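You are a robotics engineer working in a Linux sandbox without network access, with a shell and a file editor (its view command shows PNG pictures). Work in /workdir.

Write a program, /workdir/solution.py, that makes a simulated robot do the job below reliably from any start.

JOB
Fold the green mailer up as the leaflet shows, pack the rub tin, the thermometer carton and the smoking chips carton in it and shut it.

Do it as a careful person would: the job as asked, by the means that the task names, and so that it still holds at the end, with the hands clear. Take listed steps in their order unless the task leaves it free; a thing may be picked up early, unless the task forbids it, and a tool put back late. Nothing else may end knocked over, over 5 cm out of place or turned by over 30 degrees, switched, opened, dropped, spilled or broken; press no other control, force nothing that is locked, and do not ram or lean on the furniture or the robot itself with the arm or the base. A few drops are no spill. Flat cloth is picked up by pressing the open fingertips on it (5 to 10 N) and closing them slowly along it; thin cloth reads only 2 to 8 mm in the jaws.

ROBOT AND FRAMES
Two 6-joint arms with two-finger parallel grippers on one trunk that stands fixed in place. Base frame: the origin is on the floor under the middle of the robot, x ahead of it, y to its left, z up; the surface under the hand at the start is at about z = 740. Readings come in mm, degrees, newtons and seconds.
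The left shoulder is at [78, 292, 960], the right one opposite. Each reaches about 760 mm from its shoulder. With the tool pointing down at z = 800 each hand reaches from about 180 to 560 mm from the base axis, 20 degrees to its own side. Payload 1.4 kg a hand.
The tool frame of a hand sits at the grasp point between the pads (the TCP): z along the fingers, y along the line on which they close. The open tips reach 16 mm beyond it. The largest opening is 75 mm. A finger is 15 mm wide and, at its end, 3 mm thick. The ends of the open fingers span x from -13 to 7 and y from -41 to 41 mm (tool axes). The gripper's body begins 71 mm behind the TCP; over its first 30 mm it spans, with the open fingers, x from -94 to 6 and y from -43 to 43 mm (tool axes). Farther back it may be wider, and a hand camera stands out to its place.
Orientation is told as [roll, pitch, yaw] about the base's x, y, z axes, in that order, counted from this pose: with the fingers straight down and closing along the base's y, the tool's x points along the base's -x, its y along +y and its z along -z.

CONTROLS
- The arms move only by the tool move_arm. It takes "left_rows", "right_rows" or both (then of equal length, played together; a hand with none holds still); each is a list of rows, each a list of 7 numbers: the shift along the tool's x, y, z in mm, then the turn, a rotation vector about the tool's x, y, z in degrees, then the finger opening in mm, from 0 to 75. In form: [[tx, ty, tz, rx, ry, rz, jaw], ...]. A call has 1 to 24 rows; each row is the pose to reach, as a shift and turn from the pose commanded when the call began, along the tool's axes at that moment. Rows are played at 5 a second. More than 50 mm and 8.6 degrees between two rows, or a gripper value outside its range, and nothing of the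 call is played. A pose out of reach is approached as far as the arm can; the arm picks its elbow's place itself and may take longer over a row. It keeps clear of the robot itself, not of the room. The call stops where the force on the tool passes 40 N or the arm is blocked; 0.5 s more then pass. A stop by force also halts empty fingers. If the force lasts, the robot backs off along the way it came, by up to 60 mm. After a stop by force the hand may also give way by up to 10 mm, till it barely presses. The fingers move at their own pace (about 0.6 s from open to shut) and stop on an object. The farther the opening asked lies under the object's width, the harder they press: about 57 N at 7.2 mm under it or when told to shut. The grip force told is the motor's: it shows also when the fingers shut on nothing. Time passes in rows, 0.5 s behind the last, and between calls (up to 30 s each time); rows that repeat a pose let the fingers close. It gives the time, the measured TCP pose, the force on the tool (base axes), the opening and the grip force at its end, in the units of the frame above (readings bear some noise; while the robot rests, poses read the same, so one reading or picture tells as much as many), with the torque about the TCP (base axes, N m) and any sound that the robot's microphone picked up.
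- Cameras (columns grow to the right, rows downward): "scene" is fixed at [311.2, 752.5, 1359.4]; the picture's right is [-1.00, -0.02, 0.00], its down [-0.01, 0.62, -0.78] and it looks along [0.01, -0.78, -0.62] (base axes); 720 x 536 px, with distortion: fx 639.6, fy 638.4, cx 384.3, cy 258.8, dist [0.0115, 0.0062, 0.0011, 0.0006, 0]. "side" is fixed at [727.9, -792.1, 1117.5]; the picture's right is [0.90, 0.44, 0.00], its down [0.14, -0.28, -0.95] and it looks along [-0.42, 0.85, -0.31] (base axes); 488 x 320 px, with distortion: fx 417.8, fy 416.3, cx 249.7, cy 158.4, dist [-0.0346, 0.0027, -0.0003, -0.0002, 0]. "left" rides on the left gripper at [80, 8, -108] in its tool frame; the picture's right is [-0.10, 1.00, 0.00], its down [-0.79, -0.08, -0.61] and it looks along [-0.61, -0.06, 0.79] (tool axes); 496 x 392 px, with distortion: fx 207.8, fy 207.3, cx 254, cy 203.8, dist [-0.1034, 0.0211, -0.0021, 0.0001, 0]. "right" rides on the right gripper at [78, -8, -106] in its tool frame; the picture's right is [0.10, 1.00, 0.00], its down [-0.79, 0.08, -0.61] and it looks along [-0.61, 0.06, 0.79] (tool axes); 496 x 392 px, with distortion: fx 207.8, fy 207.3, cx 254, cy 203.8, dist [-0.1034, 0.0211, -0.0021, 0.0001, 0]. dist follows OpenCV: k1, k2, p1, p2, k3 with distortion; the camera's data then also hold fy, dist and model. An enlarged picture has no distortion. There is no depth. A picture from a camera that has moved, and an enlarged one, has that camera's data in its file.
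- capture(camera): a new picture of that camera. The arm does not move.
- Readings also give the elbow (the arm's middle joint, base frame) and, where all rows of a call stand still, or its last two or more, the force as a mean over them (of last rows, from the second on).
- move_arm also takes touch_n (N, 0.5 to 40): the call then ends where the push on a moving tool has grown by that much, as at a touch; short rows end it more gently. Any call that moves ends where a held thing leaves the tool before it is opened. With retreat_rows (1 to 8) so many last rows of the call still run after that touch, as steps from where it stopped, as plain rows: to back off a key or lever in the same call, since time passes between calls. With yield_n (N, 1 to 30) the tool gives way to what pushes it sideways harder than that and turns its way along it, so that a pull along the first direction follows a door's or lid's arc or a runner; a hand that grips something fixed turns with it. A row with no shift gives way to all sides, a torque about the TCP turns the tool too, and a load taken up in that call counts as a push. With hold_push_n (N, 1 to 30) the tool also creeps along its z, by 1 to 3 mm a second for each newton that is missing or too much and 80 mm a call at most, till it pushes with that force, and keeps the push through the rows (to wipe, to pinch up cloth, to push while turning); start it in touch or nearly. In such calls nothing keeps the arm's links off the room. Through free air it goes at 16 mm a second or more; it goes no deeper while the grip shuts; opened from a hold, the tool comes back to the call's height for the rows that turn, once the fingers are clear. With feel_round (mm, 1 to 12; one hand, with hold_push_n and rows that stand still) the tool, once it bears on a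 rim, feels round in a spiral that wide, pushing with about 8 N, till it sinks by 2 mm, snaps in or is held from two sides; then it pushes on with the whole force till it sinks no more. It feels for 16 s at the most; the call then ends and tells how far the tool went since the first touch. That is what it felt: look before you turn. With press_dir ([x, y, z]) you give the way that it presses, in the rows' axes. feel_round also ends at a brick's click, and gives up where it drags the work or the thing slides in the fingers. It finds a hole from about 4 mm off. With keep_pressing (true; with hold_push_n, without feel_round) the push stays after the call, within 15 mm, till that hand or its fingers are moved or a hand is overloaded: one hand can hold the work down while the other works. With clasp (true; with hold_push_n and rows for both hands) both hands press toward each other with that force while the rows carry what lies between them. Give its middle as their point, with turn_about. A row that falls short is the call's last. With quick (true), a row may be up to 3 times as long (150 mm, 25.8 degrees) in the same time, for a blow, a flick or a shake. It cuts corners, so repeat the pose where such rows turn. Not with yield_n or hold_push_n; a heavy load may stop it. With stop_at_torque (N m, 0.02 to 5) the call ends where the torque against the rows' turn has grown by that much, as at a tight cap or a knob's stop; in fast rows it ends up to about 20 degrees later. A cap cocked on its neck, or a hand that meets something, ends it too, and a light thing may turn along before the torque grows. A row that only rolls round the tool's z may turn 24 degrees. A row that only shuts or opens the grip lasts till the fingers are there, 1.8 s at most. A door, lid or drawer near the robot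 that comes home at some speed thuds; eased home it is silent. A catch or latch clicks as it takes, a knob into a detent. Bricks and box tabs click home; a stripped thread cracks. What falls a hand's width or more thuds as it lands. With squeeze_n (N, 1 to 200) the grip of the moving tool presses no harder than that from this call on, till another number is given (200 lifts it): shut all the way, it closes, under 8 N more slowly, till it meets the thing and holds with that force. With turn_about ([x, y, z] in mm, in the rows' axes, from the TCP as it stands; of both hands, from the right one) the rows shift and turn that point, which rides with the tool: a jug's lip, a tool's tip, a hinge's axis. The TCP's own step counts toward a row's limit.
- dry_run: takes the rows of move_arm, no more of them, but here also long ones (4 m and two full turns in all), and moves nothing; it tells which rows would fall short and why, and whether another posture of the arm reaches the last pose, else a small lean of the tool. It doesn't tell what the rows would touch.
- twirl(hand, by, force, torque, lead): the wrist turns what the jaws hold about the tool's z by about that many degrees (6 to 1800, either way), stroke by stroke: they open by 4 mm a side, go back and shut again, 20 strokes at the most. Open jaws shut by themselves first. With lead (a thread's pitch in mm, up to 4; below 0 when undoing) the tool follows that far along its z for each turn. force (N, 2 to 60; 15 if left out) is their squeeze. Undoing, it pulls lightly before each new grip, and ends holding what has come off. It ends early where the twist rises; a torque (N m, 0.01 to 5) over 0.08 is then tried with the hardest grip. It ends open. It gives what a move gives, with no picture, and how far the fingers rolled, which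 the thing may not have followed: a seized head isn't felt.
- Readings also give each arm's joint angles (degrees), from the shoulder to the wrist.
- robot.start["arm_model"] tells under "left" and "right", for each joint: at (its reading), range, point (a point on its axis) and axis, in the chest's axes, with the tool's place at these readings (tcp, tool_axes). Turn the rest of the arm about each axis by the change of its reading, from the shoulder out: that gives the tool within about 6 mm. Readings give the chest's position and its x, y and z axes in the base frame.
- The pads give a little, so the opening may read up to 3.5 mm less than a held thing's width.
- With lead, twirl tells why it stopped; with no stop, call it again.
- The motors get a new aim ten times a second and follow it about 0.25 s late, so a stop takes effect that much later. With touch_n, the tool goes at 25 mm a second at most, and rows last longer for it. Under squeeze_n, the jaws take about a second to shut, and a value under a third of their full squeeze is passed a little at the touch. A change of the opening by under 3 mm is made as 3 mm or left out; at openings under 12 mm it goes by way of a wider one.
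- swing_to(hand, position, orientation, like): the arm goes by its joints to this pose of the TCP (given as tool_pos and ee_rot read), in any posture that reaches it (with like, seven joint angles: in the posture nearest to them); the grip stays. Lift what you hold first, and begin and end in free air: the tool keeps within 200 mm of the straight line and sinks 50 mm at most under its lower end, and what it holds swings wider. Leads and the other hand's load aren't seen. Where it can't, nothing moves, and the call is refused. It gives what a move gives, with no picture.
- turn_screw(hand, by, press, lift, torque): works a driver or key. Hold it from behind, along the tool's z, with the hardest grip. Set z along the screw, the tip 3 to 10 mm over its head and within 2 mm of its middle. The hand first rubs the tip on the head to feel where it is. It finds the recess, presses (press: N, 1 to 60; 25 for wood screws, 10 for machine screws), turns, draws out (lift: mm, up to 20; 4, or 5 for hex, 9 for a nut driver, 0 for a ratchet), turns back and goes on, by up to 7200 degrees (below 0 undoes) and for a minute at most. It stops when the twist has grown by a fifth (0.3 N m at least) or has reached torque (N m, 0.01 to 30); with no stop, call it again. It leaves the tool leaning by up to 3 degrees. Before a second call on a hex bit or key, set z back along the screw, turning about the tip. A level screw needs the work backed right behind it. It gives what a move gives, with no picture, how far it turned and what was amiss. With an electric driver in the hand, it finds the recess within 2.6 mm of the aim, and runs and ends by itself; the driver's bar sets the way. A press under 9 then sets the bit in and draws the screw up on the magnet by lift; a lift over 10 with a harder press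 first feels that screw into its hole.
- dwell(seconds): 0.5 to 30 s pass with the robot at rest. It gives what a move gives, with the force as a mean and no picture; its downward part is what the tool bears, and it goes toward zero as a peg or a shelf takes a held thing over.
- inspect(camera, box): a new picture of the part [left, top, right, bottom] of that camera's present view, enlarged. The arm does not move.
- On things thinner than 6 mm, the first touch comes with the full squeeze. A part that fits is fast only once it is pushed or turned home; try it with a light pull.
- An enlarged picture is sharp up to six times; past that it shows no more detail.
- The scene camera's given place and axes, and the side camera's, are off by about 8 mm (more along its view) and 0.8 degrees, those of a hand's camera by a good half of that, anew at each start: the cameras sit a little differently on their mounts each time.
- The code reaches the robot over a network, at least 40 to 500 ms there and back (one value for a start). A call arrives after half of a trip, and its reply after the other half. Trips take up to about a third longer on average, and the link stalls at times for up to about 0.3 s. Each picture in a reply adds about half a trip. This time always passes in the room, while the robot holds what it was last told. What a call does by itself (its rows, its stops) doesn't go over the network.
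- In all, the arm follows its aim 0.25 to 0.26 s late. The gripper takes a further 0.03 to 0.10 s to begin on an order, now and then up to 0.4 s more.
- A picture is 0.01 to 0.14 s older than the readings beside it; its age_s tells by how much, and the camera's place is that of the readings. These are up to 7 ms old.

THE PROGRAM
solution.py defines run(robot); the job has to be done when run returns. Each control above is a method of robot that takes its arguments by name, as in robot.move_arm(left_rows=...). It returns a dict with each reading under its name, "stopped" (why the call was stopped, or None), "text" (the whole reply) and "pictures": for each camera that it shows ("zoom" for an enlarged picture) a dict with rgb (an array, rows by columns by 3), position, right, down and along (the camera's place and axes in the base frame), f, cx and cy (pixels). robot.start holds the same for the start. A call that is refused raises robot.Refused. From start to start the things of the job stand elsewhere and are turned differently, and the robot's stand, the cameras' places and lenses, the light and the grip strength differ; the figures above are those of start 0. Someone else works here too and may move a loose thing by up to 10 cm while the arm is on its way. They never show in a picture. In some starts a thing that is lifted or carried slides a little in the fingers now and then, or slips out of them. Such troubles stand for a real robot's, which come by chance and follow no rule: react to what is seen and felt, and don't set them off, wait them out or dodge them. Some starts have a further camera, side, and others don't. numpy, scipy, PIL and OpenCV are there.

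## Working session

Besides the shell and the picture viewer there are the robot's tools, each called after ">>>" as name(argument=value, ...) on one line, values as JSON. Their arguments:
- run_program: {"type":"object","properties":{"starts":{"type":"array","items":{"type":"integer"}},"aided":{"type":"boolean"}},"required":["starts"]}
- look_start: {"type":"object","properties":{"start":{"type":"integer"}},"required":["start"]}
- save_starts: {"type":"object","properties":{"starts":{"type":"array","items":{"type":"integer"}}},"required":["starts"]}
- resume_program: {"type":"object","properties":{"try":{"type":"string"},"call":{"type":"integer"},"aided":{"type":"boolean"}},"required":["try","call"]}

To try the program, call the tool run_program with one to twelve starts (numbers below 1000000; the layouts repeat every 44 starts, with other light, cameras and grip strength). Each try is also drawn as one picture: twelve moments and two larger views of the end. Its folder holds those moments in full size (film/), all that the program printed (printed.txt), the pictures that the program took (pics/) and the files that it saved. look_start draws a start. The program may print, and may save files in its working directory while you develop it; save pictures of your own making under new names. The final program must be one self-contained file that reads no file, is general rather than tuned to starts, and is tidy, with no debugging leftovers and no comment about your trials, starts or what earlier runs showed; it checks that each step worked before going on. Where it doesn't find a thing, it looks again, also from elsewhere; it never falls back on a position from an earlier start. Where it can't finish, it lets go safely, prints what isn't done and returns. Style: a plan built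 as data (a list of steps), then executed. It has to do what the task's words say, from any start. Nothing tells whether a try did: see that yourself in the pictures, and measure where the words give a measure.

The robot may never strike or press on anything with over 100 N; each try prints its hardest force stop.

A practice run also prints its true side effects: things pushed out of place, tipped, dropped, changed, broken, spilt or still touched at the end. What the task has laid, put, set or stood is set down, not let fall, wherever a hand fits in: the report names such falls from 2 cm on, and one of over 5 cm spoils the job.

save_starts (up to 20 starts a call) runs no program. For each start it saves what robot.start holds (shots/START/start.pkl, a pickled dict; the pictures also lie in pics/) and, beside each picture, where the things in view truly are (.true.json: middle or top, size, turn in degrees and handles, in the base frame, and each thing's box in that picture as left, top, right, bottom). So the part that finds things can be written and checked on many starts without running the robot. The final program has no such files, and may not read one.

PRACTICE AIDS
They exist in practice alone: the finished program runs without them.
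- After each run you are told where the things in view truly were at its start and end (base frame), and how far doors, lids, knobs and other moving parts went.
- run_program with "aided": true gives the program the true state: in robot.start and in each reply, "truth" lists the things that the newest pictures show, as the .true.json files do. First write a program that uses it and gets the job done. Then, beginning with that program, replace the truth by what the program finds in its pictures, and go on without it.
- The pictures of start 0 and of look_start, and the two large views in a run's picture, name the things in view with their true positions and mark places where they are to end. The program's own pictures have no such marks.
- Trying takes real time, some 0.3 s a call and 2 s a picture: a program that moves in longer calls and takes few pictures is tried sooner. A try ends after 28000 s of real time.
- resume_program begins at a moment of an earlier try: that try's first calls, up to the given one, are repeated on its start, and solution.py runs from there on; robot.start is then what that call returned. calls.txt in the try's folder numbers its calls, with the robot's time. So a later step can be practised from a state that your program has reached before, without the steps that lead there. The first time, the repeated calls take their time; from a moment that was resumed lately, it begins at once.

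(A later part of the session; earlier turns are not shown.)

```bash
cd /workdir && cat exp/rig.py && cat mkx.sh lg.sh && wc -l exp/*.py
```

```text
LOG=open('log.txt','a')
def log(*a): print(*a,file=LOG,flush=True)
TIP=np.array([0.5,0,16.]); PT=np.array([6.5,0,16.])
def cs(a): return np.cos(np.radians(a)),np.sin(np.radians(a))
def hand(p,az,tilt,xaz,pt=TIP):
    R=rot([-np.sin(np.radians(az)),np.cos(np.radians(az)),0],-tilt)@rot('z',xaz)@R0
    return pose(np.array(p,float)-R@np.array(pt,float),R)
def lean(p,ax,ay,xaz,pt=PT,last='x'):
    """fingers lean by ax toward +X and by ay toward +Y; the turn about the axis `last` is made last."""
    a,b=rot('x',ay),rot('y',-ax); R=(a@b if last=='x' else b@a)@rot('z',xaz)@R0
    return pose(np.array(p,float)-R@np.array(pt,float),R)
def shifted(T,d): return pose(T[:3,3]+d,T[:3,:3])
class Way:
    def __init__(s,T,F=None,pt=TIP,jaw=None): s.T,s.F,s.pt,s.jaw=T,F,pt,jaw
def things(r):
    th=r.get('truth',[]); th=th['things'] if isinstance(th,dict) else th
    return {t['name']:t for t in th}
def short(n): return ''.join(w[0] for w in n.split()[2:])
class Rig:
    def __init__(s,robot,state):
        s.r=robot; s.last=robot.start; s.dp={h:np.zeros(3) for h in SG}; s.A={}; s.TA={}; s.k=0
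        s.__dict__.update({k:(dict((h,np.array(x) if np.ndim(x) else x) for h,x in v.items()) if isinstance(v,dict) else np.array(v)) for k,v in state.items()})
        s.B[2,3]=740; s.bias={h:np.zeros(3) for h in SG}
    def save(s,name):
        st={k:({h:np.array(x).tolist() for h,x in v.items()} if isinstance(v,dict) else v.tolist()) for k,v in s.__dict__.items() if k in('off','X','B','cmd','jaw','dp','A','TA')}
        open(name+'.state','w').write('STATE='+repr(st)+'\n'); log('SAVED',name,'t',s.last.get('time'))
    def true(s,h): return shifted(fk(h,joints(s.last,h)+s.off[h]),s.dp[h])
    def now(s,h): return np.linalg.inv(s.B)@s.true(h)
    def here(s,h,pt=TIP): return (s.now(h)@np.r_[pt,1])[:3]
    def aim(s,h,w):
        T=shifted(s.B@shifted(w.T,s.bias[h]),-s.dp[h]); q=ik(h,T)
        if q is None: raise RuntimeError(f'{h} out of reach {T[:3,3]}')
        if w.F is not None:
            P=T[:3,3]+T[:3,:3]@w.pt; F=s.B[:3,:3]@np.array(w.F,float)
            q=q+np.degrees(np.array([np.cross(a,P-p)@F/1000 for p,a in fk(h,q,True)[1]])/[75,75,75,12,10,9])
        q=q-s.off[h]
        if (q<LIM[:,0]+1).any() or (q>LIM[:,1]-1).any(): raise RuntimeError(f'{h} limit {T[:3,3]} {q}')
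        return fk(h,q)
    def to(s,left=None,right=None,step=35,turn=7.5,jaw=None,hold=0,**kw):
        paths={}; s.goal=getattr(s,'goal',{})
        for h,ws in (('left',left),('right',right)):
            if ws is None: continue
            A=s.cmd[h]; j=s.jaw[h] if jaw is None else jaw; out=[]
            for w in (ws if isinstance(ws,list) else [ws]):
                w=w if isinstance(w,Way) else Way(w); T=s.aim(h,w); j1=j if w.jaw is None else w.jaw; s.goal[h]=w.T
                k=max(1,int(np.ceil(max(np.linalg.norm(A[:3,3]-T[:3,3])/step,np.linalg.norm(rv(A[:3,:3].T@T[:3,:3]))/turn))))
                out+=[(interp(A,T,(i+1)/k),j+(j1-j)*(i+1)/k) for i in range(k)]; A,j=T,j1
            paths[h]=out
        n=max(map(len,paths.values()))+hold
        for p in paths.values(): p+=[p[-1]]*(n-len(p))
        for i in range(0,n,24):
            a={}
            for h,p in paths.items():
                inv=np.linalg.inv(s.cmd[h]); a[h+'_rows']=[[*map(float,(inv@T)[:3,3]),*map(float,rv((inv@T)[:3,:3])),float(j)] for T,j in p[i:i+24]]
            s.last=s.r.move_arm(**a,**kw); cut=s.last['stopped'] or [l for l in s.last['text'].split('\n') if 'out of reach' in l]
            for l in s.last['text'].split('\n'):
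                if any(t in l for t in('click','thud','sound','heard')): log('   >>',l[:150])
            for h,p in paths.items(): s.cmd[h],s.jaw[h]=p[i:i+24][-1]
            if cut:
                log('STOP',cut)
                for h in paths: s.cmd[h]=read_pose(s.last,h)
                break
        return s.last
    def exact(s,h,T,pt=TIP,tol=1.,axes=(1,1,1),jaw=None):
        s.bias[h]=np.zeros(3)
        for k in range(4):
            s.to(**{h:T},hold=2,jaw=jaw); e=(s.here(h,pt)-(T@np.r_[pt,1])[:3])*axes
            if np.linalg.norm(e)<tol: break
            if k<3: s.bias[h]=np.clip(s.bias[h]-e*(1 if k==0 else .7),[-12,-12,-5],12)
        log('  exact',k,e,s.bias[h]); s.bias[h]=np.zeros(3)
    def rel(s,h,pt=TIP):
        p=s.here(h,pt); F=np.array(s.last.get(h+'_mean force',s.last[h+'_wrist_force']))@s.B[:3,:3]; G=getattr(s,'goal',{}).get(h,s.now(h))
        return f"{h[0]} {p} e {p-(G@np.r_[pt,1])[:3]} F {F} w {s.last[h+'_width']}"
    def truth(s,r):
        o=''
        for n,t in things(r).items():
            if n=='green mailer': o=f"M{[int(v) for v in t['centre']]} y{t['yaw']:.0f} t{t['tilt']}"+o
            elif 'now' in t:
                s.TA[short(n)]=t['now']
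                if abs(t['now'])>1.5: o+=f" {short(n)}={t['now']:.0f}"
        return o
    def ang(s,cam='scene'): return s.truth(s.r.capture(camera=cam))
    def look(s,*cams,pt=TIP,slack=(6,2),**free):
        vs=[]; tr=[]
        for c in cams:
            r=s.r.capture(camera=c); p=r['pictures'][c]; s.last=r if 'left_joint angles' in r else s.last; tr.append(s.truth(r))
            vs.append(View(p,s.true(c)@s.X[c],(s.true(c)@np.r_[pt,1])[:3]) if c in SG else View(p,camT(p),s.B[:3,3],(10,1)))
        f=fit_model(vs,s.B,s.A,free,slack,(20,12,6,3,1.5,.8))
        log('  look',cams,f['n'],f['of'],'dB',f['B'][:2,3]-s.B[:2,3],round(rv(s.B[:3,:3].T@f['B'][:3,:3])[2],1),' '.join(f"{n}={f['ang'][n]:.0f}~{f['sd'][n]:.0f}" for n in free),*[(D@np.r_[v.pivot,1])[:3]-v.pivot for D,v in zip(f['D'],vs)],'|',max(tr,key=len))
        if f['n']>80:
            s.B,s.A=f['B'],f['ang']
            for c,D,v in zip(cams,f['D'],vs):
                if c in SG: s.dp[c]=s.dp[c]+(D@np.r_[v.pivot,1])[:3]-v.pivot
        return f
def press(b,h,H,P=24,jaw=0,top=60,z=5,pt=PT):
    b.to(**{h:H(top)},jaw=jaw); b.to(**{h:H(z+4)},hold=1); b.to(**{h:Way(H(z),[0,0,-4],pt)},step=4); b.to(**{h:Way(H(z),[0,0,-P],pt)},step=10,hold=1); log('  press',b.rel(h,pt))
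def lift(b,h,up=50,d=(0,0)):
    T=b.now(h); b.to(**{h:shifted(T,[0,0,8])},step=12); b.to(**{h:shifted(T,[*d,up])})
def pinch(b,h,E,az,xaz,upto,gap=1.5,P=24,S=7,**free):
    u=np.r_[cs(az),0]; sg=np.sign(np.r_[cs(xaz+90),0]@u)
    OU=np.array([.5,37.5*sg,16]); IN=np.array([.5,-39*sg,16]); p=np.r_[E,0]+gap*u
    O=lambda z: hand([p[0],p[1],z],az,-4,xaz,OU)
    b.to(**{h:O(45)},jaw=75); b.to(**{h:O(14)},hold=3); b.look(h,pt=OU,**free)
    b.exact(h,O(8),OU,axes=(1,1,0))
    q=p-76.3*u
    I=lambda t,f: Way(hand([q[0],q[1],5.5],az,t,xaz,IN),[0,0,-f],IN)
    b.to(**{h:[I(-4,0),I(-4,4)]},hold=1,step=4); log('  down',b.rel(h,IN),b.here(h,OU))
    b.to(**{h:I(-3,P)},hold=1,step=10)
    b.to(**{h:I(-3,P)},hold=1,jaw=45,squeeze_n=S)
    b.to(**{h:[I(t,P) for t in np.arange(3,upto+1,3)]},hold=1,turn=4); log('  pinch',b.rel(h,IN),b.ang(h))
    b.to(**{h:I(upto,6)},jaw=75,hold=1)
def W(a,r=195,x=55):
    c,s=cs(a); az=np.interp(a,[13,90,170],[155,165,178]); tilt=np.interp(a,[13,90,130,170],[60,60,45,30]); xaz=np.interp(a,[13,70,130,170],[75,90,150,178])
    T=hand([0,0,0],az,tilt,xaz); k=T[:3,2]@[0,-s,c]; d=6+max(0,-k)/abs(T[0,2])*22
    return hand([x,51.5+r*c+d*s,max(7,1.5+r*s-d*c)],az,tilt,xaz)
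def FW(a,ft=3.4,fr=None,out=0,x=20):
    c,s=cs(a); er=np.array([0,-c,s]); n=np.array([0,s,c]); k=np.clip((a-65)/15,0,1)
    C=np.array([3,-3.8,11+6*k]); fr=np.interp(a,[15,60],[2.5,0]) if fr is None else fr
    return Way(lean(np.array([x,-51.5,1.5])+(71.5-8*k+out)*er-1.5*n,-28,np.interp(a,[10,90],[22,15]),180,C),ft*n-fr*er,C)
def hold(b,h,x=222,P=22):
    sg=SG[h]; press(b,h,lambda z: lean([-sg*x,0,z],33*sg,0,90-90*sg),P=P,jaw=60)
def support(R,n,jaw=0):
    d=n@R; return np.array([.5+6*np.tanh(3*d[0]),(3.3+jaw/2)*np.tanh(3*d[1]),17.5])
def mirror(w):
    M=np.diag([-1.,1,1]); N=np.diag([1.,-1,1])
    return Way(pose(M@w.T[:3,3],M@w.T[:3,:3]@N),None if w.F is None else M@np.array(w.F,float),N@w.pt,w.jaw)
def side(h,w):
    if isinstance(w,list): return [side(h,x) for x in w]
    w=w if isinstance(w,Way) else Way(w); return w if h=='right' else mirror(w)
def key(t,K): K=np.array(K,float); return [np.interp(t,K[:,0],K[:,i]) for i in range(1,K.shape[1])]
def poke(p,n,o,f=0,gap=0):
    R=hand([0,0,0],*o)[:3,:3]; pt=support(R,n); return Way(pose(p-gap*n-R@pt,R),f*n,pt)
def EAR(sy,a,f=2.5,gap=0,r=37,z=22,up=0):
    c,s=cs(a); e=np.array([c,-sy*s,0]); n=np.array([-s,-sy*c,0])
    o=key(a,[(0,120,32,18),(70,150,26,18),(140,180,24,18)] if sy<0 else [(0,183,63,100),(70,165,57,75),(140,150,60,60)])
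    return poke(np.array([90,sy*53,z+up])+r*e-1.5*n,n,o,f,gap)
def bear(b,h,sy,f=14):
    p=b.here(h,PT); y=(p[1]-sy*51.5)*sy; r=np.hypot(y,p[2]-1.5); a0=np.degrees(np.arctan2(p[2]-1.5,y)); T=b.now(h); ws=[]
    for t in (.2,.4,.6,.8,1):
        c,s=cs(a0+(148-a0)*t); n=np.array([0,-sy*s,c]); d=n*[1,.7,1]; d/=np.linalg.norm(d)
        ws.append(Way(shifted(T,np.array([p[0],sy*(51.5+r*c),1.5+r*s])-p),(3+(f-3)*t)*d,PT))
    b.to(**{h:ws},hold=2,step=8); log('  bear',b.rel(h,PT),b.ang(h))
    b.to(**{h:b.now(h)},step=10)
ROLL=[(0,0,8,66,50,0),(1,15,14,64,48,0),(2,35,16,54,45,0),(3,60,16,48,38,0),(4,82,20,48,30,40),(5,88,50,48,24,72),(6,88,92,48,17,-1),(7,88,120,48,10,-1),(8,89,145,48,4,-1),(9,90,165,48,0,-1),(10,90,180,48,0,-1)]
def strip_point(al,be,r):
    u=lambda a: np.array([cs(a)[0],0,cs(a)[1]]); e=u(al+be); n=u(al+be+90)
    return np.array([93.2,0,1.5])+71.1*u(al)+7*u(al+be/2)+r*e-1.5*n,e,n
def SW(t,f=None,out=0,y=-24,b0=8):
    al,be,r,tilt=key(t,[k[:5] for k in ROLL]); be+=(b0-8)*max(0,1-t); p,e,n=strip_point(al,be,r+out); p[1]=y
    under=max(0,69.3-r)*np.tan(np.radians(max(0,90-tilt-al-be))); p=p-under*n
    if t<=5: jaw=np.interp(t,[3,4,5],[0,40,72])
    else: jaw=min(72,(95+np.interp(t,[5,6,8,10],[30,8,2,0])-p[0])/cs(tilt)[0])
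    R=lean([0,0,0],-tilt,np.interp(t,[1,4],[0,14]),90,last='y')[:3,:3]; pt=np.array([np.interp(t,[1,4],[.5,5]),jaw/2+1.7+1.7*np.tanh(3*n@R[:,1]),17.5])
    F=np.interp(t,[3,5],[1.6,2.5])*n+np.interp(t,[2,3,5,6,8],[-1.5,0,0,1,0])*e if t<=6 else np.array([np.interp(t,[6,8],[-1,0]),0,-3.5])
    return Way(pose(p-R@pt,R),F*(1 if f is None else f),pt,jaw)
#!/bin/bash
# usage: mkx.sh statefile expfile
cd /workdir; ./mk.sh exp/base.py exp/kin.py exp/vis.py exp/model.py exp/fit.py exp/rig.py "$@" && python3 mock.py | tail -${N:-8}
#!/bin/bash
cd /workdir; d=$(ls -d runs/* | tail -1); echo $d
python3 - $d ${1:-200} <<'P'
import sys,re
d=sys.argv[1]; calls=[l.split() for l in open(d+'/calls.txt')]
for l in open(d+'/log.txt'):
    l=re.sub(r'\[ +','[',re.sub(r'(?<=\S)  +',' ',l.rstrip()))
    if l.startswith('SAVED'):
        t=float(l.split()[-1]); c=[c[0] for c in calls if abs(float(c[1])-t)<.051]; l+=' call '+(c[-1] if c else '?')
    print(l[:int(sys.argv[2])])
P
   60 exp/base.py
   99 exp/cal.py
   17 exp/e1.py
   22 exp/e10.py
   19 exp/e11.py
   23 exp/e12.py
   12 exp/e13.py
   19 exp/e14.py
   17 exp/e15.py
   32 exp/e16.py
   26 exp/e17.py
   27 exp/e2.py
   19 exp/e3.py
   14 exp/e4.py
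   16 exp/e5.py
   14 exp/e6.py
   16 exp/e7.py
   14 exp/e8.py
   25 exp/e9.py
   73 exp/fit.py
   39 exp/kin.py
   22 exp/model.py
   55 exp/ops.py
  155 exp/rig.py
   66 exp/vis.py
  901 total
```

```bash
cd /workdir && cat exp/base.py exp/kin.py exp/model.py exp/fit.py exp/vis.py
```

```text
import numpy as np, pickle, time, cv2
from scipy.spatial.transform import Rotation as Rot
np.set_printoptions(precision=1,suppress=True,linewidth=200)
R0=np.diag([-1.,1,-1])
def pose(p,R):
    T=np.eye(4); T[:3,:3]=R; T[:3,3]=p; return T
def rot(ax,deg):
    v={'x':(1,0,0),'y':(0,1,0),'z':(0,0,1)}[ax] if isinstance(ax,str) else np.array(ax)/np.linalg.norm(ax)
    return Rot.from_rotvec(np.array(v,float)*np.radians(deg)).as_matrix()
def rpy(r,p,y): return rot('z',y)@rot('y',p)@rot('x',r)@R0
def read_pose(r,s): return pose(r[s+'_tool_pos'],rpy(*r[s+'_ee_rot']))
def rv(R): return np.degrees(Rot.from_matrix(R).as_rotvec())
def interp(A,B,t):
    return pose(A[:3,3]*(1-t)+B[:3,3]*t, A[:3,:3]@Rot.from_rotvec(np.radians(rv(A[:3,:3].T@B[:3,:3]))*t).as_matrix())
class Bot:
    def __init__(s,robot):
        s.r=robot; s.last=robot.start; s.log=[]
        s.cmd={h:read_pose(robot.start,h) for h in ('left','right')}
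        s.jaw={h:(0 if robot.start[h+'_width']<1 else min(75,robot.start[h+'_width'])) for h in ('left','right')}
    def meas(s,h): return read_pose(s.last,h)
    def rows(s,paths,**kw):
        n=len(next(iter(paths.values())))
        for i in range(0,n,24):
            a={}
            for h,p in paths.items():
                inv=np.linalg.inv(s.cmd[h])
                a[h+'_rows']=[[*map(float,(inv@T)[:3,3]),*map(float,rv((inv@T)[:3,:3])),float(j)] for T,j in p[i:i+24]]
            s.last=s.r.move_arm(**a,**kw)
            if s.last['stopped']:
                print('STOP',s.last['stopped'])
                for h in paths: s.cmd[h]=s.meas(h); s.jaw[h]=paths[h][i:i+24][-1][1]
                return s.last
            for h,p in paths.items(): s.cmd[h],s.jaw[h]=p[i:i+24][-1]
        return s.last
    def path(s,h,way,step=30,turn=7,jaw=None,n=None):
        out=[]; A=s.cmd[h]; j=s.jaw[h] if jaw is None else jaw
        for B in way:
            k=n or max(1,int(np.ceil(max(np.linalg.norm(A[:3,3]-B[:3,3])/step,np.linalg.norm(rv(A[:3,:3].T@B[:3,:3]))/turn))))
            out+=[(interp(A,B,(i+1)/k),j) for i in range(k)]; A=B
        return out
    def go(s,left=None,right=None,step=30,turn=7,jaw=None,hold=0,**kw):
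        ps={h:s.path(h,w if isinstance(w,list) else [w],step,turn,jaw) for h,w in (('left',left),('right',right)) if w is not None}
        n=max(map(len,ps.values()))+hold
        for h in ps: ps[h]+= [ps[h][-1]]*(n-len(ps[h]))
        return s.rows(ps,**kw)
    def show(s,h,tag=''):
        M=s.meas(h); C=s.cmd[h]
        print(tag,h,'t',s.last['time'],'pos',M[:3,3],'err',M[:3,3]-C[:3,3],rv(M[:3,:3]@C[:3,:3].T),'F',s.last.get(h+'_mean force',s.last[h+'_wrist_force']),'q',s.last[h+'_joint angles'],'w',s.last[h+'_width'])
    def angles(s,r=None,tag=''):
        r=r or s.last
        th=r.get('truth',[]); th=th['things'] if isinstance(th,dict) else th
        o=[]
        for t in th:
            if t['name']=='green mailer': o.insert(0,f"M{t['centre']} y{t['yaw']} t{t['tilt']}")
            elif 'now' in t and abs(t['now'])>0.5: o.append(f"{t['name'][13:]}={t['now']}")
        print(tag,'; '.join(o))
    def snap(s,cam,tag='',box=None):
        r=s.r.capture(camera=cam) if box is None else s.r.inspect(camera=cam,box=list(box))
        s.angles(r,tag); return r
def strip(r): return {k:v for k,v in r.items() if k not in('pictures',)}
SG={'left':1,'right':-1}
LIM=np.array([[-148,173],[-88,118],[2,175],[-88,88],[2,178],[-118,118]],float)
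def chain(h):
    s=SG[h]
    pts=np.array([[60,300*s,919],[80,300*s,960],[80,300*s,1224],[325,300*s,1284],[325,300*s,1210],[325,300*s,1210]],float)
    axs=np.array([[0,0,-s],[0,1,0],[0,1,0],[0,1,0],[s,0,0],[0,0,s]],float)
    return pts,axs
Q0=np.array([0,0,90,0,90,0.]); Q0[3]=90
def rotm(a,deg):
    t=np.radians(deg); K=np.array([[0,-a[2],a[1]],[a[2],0,-a[0]],[-a[1],a[0],0]])
    return np.eye(3)+np.sin(t)*K+(1-np.cos(t))*K@K
def fk(h,q,frames=False):
    pts,axs=chain(h); T=np.eye(4); F=[]
    for p,a,d in zip(pts,axs,np.array(q)-Q0):
        F.append((T[:3,:3]@p+T[:3,3],T[:3,:3]@a))
        R=rotm(a,d); T=T@pose(p-R@p,R)
    T=T@pose([281,300*SG[h],1043.7],R0)
    return (T,F) if frames else T
def ik(h,T):
    s=SG[h]; R=T[:3,:3]; W=T[:3,3]+R@np.array([-44,0,-166.3])
    v=W[:2]-[60,300*s]; az=np.arctan2(v[1],v[0]); u=np.array([np.cos(az),np.sin(az),0]); n=np.array([-u[1],u[0],0])
    z=R[:,2]; d=np.array([z@u,z[2]]); d/=np.linalg.norm(d)
    J=np.array([np.hypot(*v)-20,W[2]-960])-74*d
    L1,L2=264,np.hypot(245,60); D=np.linalg.norm(J)
    c=(L1*L1+D*D-L2*L2)/(2*L1*D)
    if abs(c)>1: return None
    a1=np.arctan2(J[1],J[0])+np.arccos(c); E=L1*np.array([np.cos(a1),np.sin(a1)])
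    a2=np.arctan2(*(J-E)[::-1])-np.arctan2(60,245)
    q2=90-np.degrees(a1); q3=90-np.degrees(a2)-q2
    q4=np.degrees(a2)-np.degrees(np.arctan2(d[1],d[0])); q4=(q4+180)%360-180
    q5=90+s*np.degrees(np.arcsin(z@n))
    q=np.array([-s*np.degrees(az),q2,q3,q4,q5,0.])
    Rr=fk(h,q)[:3,:3].T@R
    q[5]=-s*np.degrees(np.arctan2(Rr[1,0],Rr[0,0]))
    return q
def margin(h,T):
    q=ik(h,T)
    return -99 if q is None else float(min((q-LIM[:,0]).min(),(LIM[:,1]-q).min()))
def joints(r,h): return np.array(r[h+'_joint angles'])[[0,1,3,4,5,6]]
def _mir(P): return [(-x,y) for x,y in P[::-1]]
def _sym(P): return P+_mir(P)
# name: parent, hinge point, outward direction, outline in the flat blank
PANELS={'base':(None,None,None,_sym([(93.2,-51.5),(93.2,51.5)])),
 'fw':('base',(0,-51.5),(0,-1),_sym([(90,-123),(90,-51.5)])),
 'bw':('base',(0,51.5),(0,1),_sym([(90,51.5),(90,122.5)])),
 'l':('bw',(0,122.5),(0,1),_sym([(82,122.5),(82,222.2)])),
 'tf':('l',(0,222.2),(0,1),_sym([(77.7,222.2),(77.2,268.4),(75.7,276),(71.4,282.7),(65,287),(57.3,288.6)]))}
for _s,_n in ((1,'r'),(-1,'l')):
    for _k,_par,_x,_P in (('fe','fw',90,[(90,-121.3),(112.6,-119.6),(137.5,-105.5),(137.5,-59),(133.8,-55.1),(90,-55.1)]),
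      ('be','bw',90,[(90,55.1),(133.8,55.1),(137.5,59),(137.5,105.5),(112.6,119.6),(90,121.3)]),
      ('lw','l',82,[(82,125.2),(96.7,128.4),(110.4,134.8),(127.8,148.7),(144.2,168.8),(144.2,194.8),(82,217.3)]),
      ('ow','base',93.2,[(93.2,-53),(164.3,-53),(164.3,53),(93.2,53)]),
      ('wt',_n+'ow',164.3,[(164.3,-49.2),(171.2,-49),(171.2,49),(164.3,49.2)]),
      ('iw',_n+'wt',171.2,[(171.2,-49),(240.5,-45.9),(240.5,45.9),(171.2,49)])):
        PANELS[_n+_k]=(_par,(_s*_x,0),(_s,0),_P if _s>0 else _mir(_P))
def frames(ang):
    F={'base':np.eye(4)}
    for n,(par,p,u,_) in PANELS.items():
        if par:
            R=rotm(np.array([u[1],-u[0],0.]),ang.get(n,0)); c=np.array([*p,1.5]); F[n]=F[par]@pose(c-R@c,R)
    return F
NAMES=list(PANELS); HINGES=NAMES[1:]
def lineage(n): return [] if n=='base' else [n]+lineage(PANELS[n][0])
MOVES=np.array([[j in lineage(n) for j in HINGES] for n in NAMES])
def _samples():
    P=[];N=[];K=[]
    for k,n in enumerate(NAMES):
        p,nn=dense(np.array(PANELS[n][3],float),3.0); P+=list(p);N+=list(nn);K+=[k]*len(p)
    return np.array(P),np.array(N),np.array(K)
EP,EN,EK=_samples()
def at(im,q): return ndi.map_coordinates(im,[q[...,1],q[...,0]],order=1,mode='nearest')
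class View:
    def __init__(s,p,T,pivot=None,slack=(2.5,.8)):
        s.p=p; s.T=T; s.pivot=T[:3,3] if pivot is None else pivot; s.slack=slack
        f=cv2.GaussianBlur(p['rgb'].astype(np.float32),(0,0),0.7); s.lin=f[...,1]-0.75*f[...,0]-0.25*f[...,2]
        s.g=np.clip((s.lin/(f.mean(2)+20)-.1)/.2,0,1); s.lum=f.mean(2)
        s.gy,s.gx=np.gradient(cv2.GaussianBlur(s.g,(0,0),1.2))
def covered(C,P,Fs):
    """Whether the rays from C through the points P meet a panel."""
    hit=np.zeros(len(P),bool)
    for n,F in Fs.items():
        c=(C-F[:3,3])@F[:3,:3]; d=(P-C)@F[:3,:3]; A=np.array(PANELS[n][3],float); D=np.roll(A,-1,0)-A
        t=((3. if c[2]>1.5 else 0.)-c[2])/np.where(np.abs(d[:,2])<1e-6,1e-6,d[:,2]); Q=c[:2]+d[:,:2]*t[:,None]
        hit|=(t>0)&(D[:,0]*(Q[:,None,1]-A[:,1])-D[:,1]*(Q[:,None,0]-A[:,0])>=0).all(1)
    return hit
def silhouette(v,T,Fs):
    """Points of the model's outline as the camera at T (box frame) sees it: place, panel, pixel, outward normal."""
    M=np.array([Fs[n] for n in NAMES])[EK]; R=M[:,:3,:3]; C=T[:3,3]
    h=((C-M[:,:3,3])*R[:,:,2]).sum(1)-1.5
    P=np.einsum('nij,nj->ni',R,np.c_[EP,np.where(h>0,3.,0.)])+M[:,:3,3]
    N=np.einsum('nij,nj->ni',R[:,:,:2],EN); Q=(P-C)@T[:3,:3]; u=project(v.p,T,P); H,W=v.g.shape; dist=np.linalg.norm(Q,axis=1)
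    ok=(Q[:,2]>15)&(np.hypot(Q[:,0],Q[:,1])<1.7*Q[:,2])&(u[:,0]>3)&(u[:,1]>3)&(u[:,0]<W-4)&(u[:,1]<H-4)&(np.abs(h)>.1*dist)
    P,N,R,u,dist,k=P[ok],N[ok],R[ok],u[ok],dist[ok],EK[ok]
    tg=np.cross(R[:,:,2],N); m=np.cross(tg,P-C); m/=np.linalg.norm(m,axis=1)[:,None]; m*=np.sign((m*N).sum(1))[:,None]
    px=(dist/v.p['f'])[:,None]; ok=~covered(C,P+m*px*1.5,Fs)&~covered(C,P+m*px*4,Fs)
    P,k,u,tg,m=P[ok],k[ok],u[ok],tg[ok],m[ok]
    t=project(v.p,T,P+tg)-u; size=np.linalg.norm(t,axis=1); n=np.c_[t[:,1],-t[:,0]]/size[:,None]; n*=np.sign((n*(project(v.p,T,P+m)-u)).sum(1))[:,None]
    return P,k,u,n,np.clip(size,.2,1.5)
def match(v,u,n,reach):
    """Distance along each normal to the nearest edge of the green card that runs the same way."""
    ts=np.arange(-reach,reach+.1,1.); q=u[:,None]+ts[None,:,None]*n[:,None]; H,W=v.g.shape
    gx,gy=at(v.gx,q),at(v.gy,q); d=-(gx*n[:,:1]+gy*n[:,1:]); g=at(v.g,q)
    cross=(g[:,:-1]>=.5)&(g[:,1:]<.5)&(d[:,1:]>.07)&(d[:,1:]>.85*np.hypot(gx,gy)[:,1:])&(q[:,1:].min(2)>2)&(q[:,1:,0]<W-3)&(q[:,1:,1]<H-3)
    i=np.where(cross,np.abs(ts[:-1]+.5),1e3).argmin(1); ok=cross.any(1); t=ts[i]+.5
    pr=at(v.lin,u[:,None]+(t[:,None]+np.arange(-3,3.01,.5))[...,None]*n[:,None]); hi=pr[:,:2].mean(1); lo=pr[:,-2:].mean(1)
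    return t-3.25+.5*np.clip((pr-lo[:,None])/np.maximum(hi-lo,1)[:,None],0,1).sum(1),ok&(hi-lo>3)
def fit_model(views,B,ang,free={},slack=(8,3),scales=(12,6,3,1.5,.8)):
    """Fits the mailer's place, the hinges in free (name: spread) and the small errors of the cameras' places."""
    js=[HINGES.index(n) for n in free]; na=3+len(js); x=np.zeros(na+6*len(views))
    sig=np.r_[slack[0],slack[0],slack[1],list(free.values()),[t for v in views for t in np.repeat(v.slack,3)]]
    def unpack():
        A=dict(ang); A.update({n:ang.get(n,0)+x[3+i] for i,n in enumerate(free)}); Ds=[]
        for i,v in enumerate(views):
            D=twist(x[na+6*i:na+6*i+6]); D[:3,3]+=v.pivot-D[:3,:3]@v.pivot; Ds.append(D)
        return B@twist([x[0],x[1],0,0,0,x[2]]),A,Ds
    for sc in scales:
        for it in range(3):
            Bn,A,Ds=unpack(); Fs=frames(A); iB=np.linalg.inv(Bn); Hs=np.diag(1/sig**2); g=-x/sig**2; good=np.zeros(len(NAMES)); seen=np.zeros(len(NAMES))
            for i,(v,D) in enumerate(zip(views,Ds)):
                T=iB@D@v.T; P,k,u,n,w=silhouette(v,T,Fs)
                if len(P)<5: continue
                r,ok=match(v,u,n,int(2.5*sc+2)); hit=ok&(np.abs(r)<1.3)
                good+=np.bincount(k,hit,len(NAMES)); seen+=np.bincount(k,None,len(NAMES))
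                P,k,u,n,w,r=P[ok],k[ok],u[ok],n[ok],w[ok],r[ok]
                G=np.stack([((project(v.p,T,P+e*.1)-u)*n).sum(1)/.1 for e in np.eye(3)],1); J=np.zeros((len(P),len(x))); rad=np.pi/180
                J[:,:2]=G[:,:2]; J[:,2]=np.cross(P,G)[:,2]*rad
                for c,j in enumerate(js):
                    par,p,d,_=PANELS[HINGES[j]]; F=Fs[par]
                    J[:,3+c]=MOVES[k,j]*(np.cross(P-(F@[*p,1.5,1])[:3],G)@(F[:3,:3]@[d[1],-d[0],0]))*rad
                Gw=G@Bn[:3,:3].T; J[:,na+6*i:na+6*i+3]=-Gw; J[:,na+6*i+3:na+6*i+6]=-np.cross(P@Bn[:3,:3].T+Bn[:3,3]-v.pivot,Gw)*rad
                w=w/(1+(r/sc)**2)**2/(2*max(sc/2,.8))**2; Hs+=J.T@(J*w[:,None]); g+=J.T@(w*r)
            x+=np.linalg.solve(Hs,g)
    Bn,A,Ds=unpack(); sd=np.sqrt(np.diag(np.linalg.inv(Hs)))
    return dict(B=Bn,ang=A,D=Ds,good=dict(zip(NAMES,good)),seen=dict(zip(NAMES,seen)),n=int(good.sum()),of=int(seen.sum()),sd=dict(zip(free,sd[3:na])),sdB=sd[:3],cost=float((x**2/sig**2).sum()))
from scipy.optimize import least_squares
from scipy.spatial import cKDTree
from scipy import ndimage as ndi
HALF=[(0,-112.6),(4,-113.4),(7.4,-115.6),(9.7,-119),(10.5,-123),(91,-123),(91,-121.3),(112.6,-119.6),(137.5,-105.5),(137.5,-59),(133.8,-55.1),(133.8,-53),(165.4,-53),(165.4,-49.2),(240.5,-45.9),(240.5,45.9),(165.4,49.2),(165.4,53),(133.8,53),(133.8,55.1),(137.5,59),(137.5,105.5),(112.6,119.6),(91,121.3),(91,123.7),(82.8,123.7),(82.8,125.4),(96.7,128.4),(110.4,134.8),(127.8,148.7),(144.2,168.8),(144.2,194.8),(83,217),(83,223.7),(77.8,223.7),(77.2,268.4),(75.7,276),(71.4,282.7),(65,287),(57.3,288.6),(0,288.6)]
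OUT=np.array(HALF+[(-x,y) for x,y in HALF[-2:0:-1]],float)
def dense(poly,step):
    P=[];N=[]
    for a,b in zip(poly,np.roll(poly,-1,0)):
        L=np.linalg.norm(b-a); k=max(1,int(round(L/step))); t=(b-a)/L
        for i in range(k): P.append(a+(b-a)*(i+.5)/k); N.append([t[1],-t[0]])
    return np.array(P),np.array(N)
def camK(p):
    return np.array([[p['f'],0,p['cx']],[0,p.get('fy',p['f']),p['cy']],[0,0,1.]]), np.array(p.get('dist',np.zeros(5)),float)
def camT(p):
    u,_,vt=np.linalg.svd(np.stack([p['right'],p['down'],p['along']],1)); return pose(p['position'],u@vt)
def project(p,T,P):
    K,d=camK(p); Q=(np.asarray(P,float).reshape(-1,3)-T[:3,3])@T[:3,:3]
    z=np.maximum(Q[:,2],1); x,y=Q[:,0]/z,Q[:,1]/z; r2=np.minimum(x*x+y*y,4)
    k=1+d[0]*r2+d[1]*r2*r2+d[4]*r2**3
    xd=x*k+2*d[2]*x*y+d[3]*(r2+2*x*x); yd=y*k+d[2]*(r2+2*y*y)+2*d[3]*x*y
    return np.stack([K[0,0]*xd+K[0,2],K[1,1]*yd+K[1,2]],1)
def rays(p,uv):
    K,d=camK(p)
    x=cv2.undistortPointsIter(np.asarray(uv,float).reshape(-1,1,2),K,d,None,None,(3,30,1e-9)).reshape(-1,2)
    return np.c_[x,np.ones(len(x))]
def greenness(rgb):
    f=cv2.GaussianBlur(rgb.astype(np.float32),(0,0),0.7)
    return (f[...,1]-0.75*f[...,0]-0.25*f[...,2])/(f.sum(2)/3+20)
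def twist(x): return pose(x[:3],Rot.from_rotvec(np.radians(x[3:6])).as_matrix())
def edge_points(p):
    g=greenness(p['rgb']); m=(g>0.2).astype(np.uint8)
    cs,_=cv2.findContours(m,cv2.RETR_EXTERNAL,cv2.CHAIN_APPROX_NONE)
    cs=[c[:,0] for c in cs if cv2.contourArea(c)>1500]
    if not cs: return np.zeros((0,2)),np.zeros((0,2))
    uv=np.vstack(cs).astype(float); H,W=m.shape
    uv=uv[(uv[:,0]>3)&(uv[:,1]>3)&(uv[:,0]<W-4)&(uv[:,1]<H-4)]
    sm=cv2.GaussianBlur(m.astype(np.float32),(0,0),2); gy,gx=np.gradient(sm)
    at=lambda im,q: ndi.map_coordinates(im,[q[...,1],q[...,0]],order=1,mode='nearest')
    n=-np.stack([at(gx,uv),at(gy,uv)],1); n/=np.linalg.norm(n,axis=1,keepdims=True)+1e-9
    f=p['rgb'].astype(np.float32); lin=f[...,1]-0.75*f[...,0]-0.25*f[...,2]; lum=f.mean(2)
    ts=np.arange(-3,3.01,.5); q=uv[:,None]+ts[None,:,None]*n[:,None]
    pr=at(lin,q); hi=pr[:,:2].mean(1); lo=pr[:,-2:].mean(1)
    fr=np.clip((pr-lo[:,None])/np.maximum(hi-lo,1)[:,None],0,1)
    off=-3.25+0.5*fr.sum(1)
    ok=(at(lum,uv+5*n)>0.62*at(lum,uv-4*n))&(hi-lo>6)
    return (uv+off[:,None]*n)[ok],n[ok]
OP,ON=dense(OUT,1.0); OT=cKDTree(OP)
def fit_cam(p,T0,scales=(40,20,8,3,1.2,0.7)):
    uv,n=edge_points(p); d=rays(p,uv); d2=rays(p,uv+n); T=T0.copy()
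    def hit(T,d):
        w=d@T[:3,:3].T; t=(3-T[2,3])/np.minimum(w[:,2],-1e-3); return T[:2,3]+w[:,:2]*t[:,None],t
    for s in scales:
        for it in range(4):
            P,t=hit(T,d); nn=hit(T,d2)[0]-P
            tg=np.c_[-n[:,1],n[:,0]]; tt=hit(T,rays(p,uv+tg))[0]-P; nrm=np.c_[tt[:,1],-tt[:,0]]; nrm*=np.sign((nrm*nn).sum(1))[:,None]; nrm/=np.linalg.norm(nrm,axis=1,keepdims=True)+1e-9
            dd,ii=cKDTree(np.c_[OP,ON*s]).query(np.c_[P,nrm*s])
            mmpx=np.maximum(np.abs((nn*nrm).sum(1)),1e-3)
            ok=(t<700)&((nrm*ON[ii]).sum(1)>0.6)&(np.linalg.norm(P-OP[ii],axis=1)<3*s*np.maximum(mmpx,1)+1)
            if ok.sum()<30: return T,0,None
            def res(x):
                Q,_=hit(T@twist(x),d[ok]); return ((Q-OP[ii[ok]])*ON[ii[ok]]).sum(1)/mmpx[ok]
            r0=res(np.zeros(6)); J=np.stack([(res(np.eye(6)[k]*1e-3)-r0)/1e-3 for k in range(6)],1)
            w=1/(1+(r0/s)**2); A=J.T@(J*w[:,None]); 
            x=-np.linalg.solve(A+np.diag([1,1,1,9,9,9])*s*s*0.02,J.T@(w*r0)); T=T@twist(x)
    inl=np.abs(r0)<1.0
    return T,int(inl.sum()),dict(A=A,rms=float(np.std(r0[inl])),n=len(uv),uv=uv,P=hit(T,d[ok])[0],ii=ii[ok],r=r0,mmpx=mmpx[ok])
```

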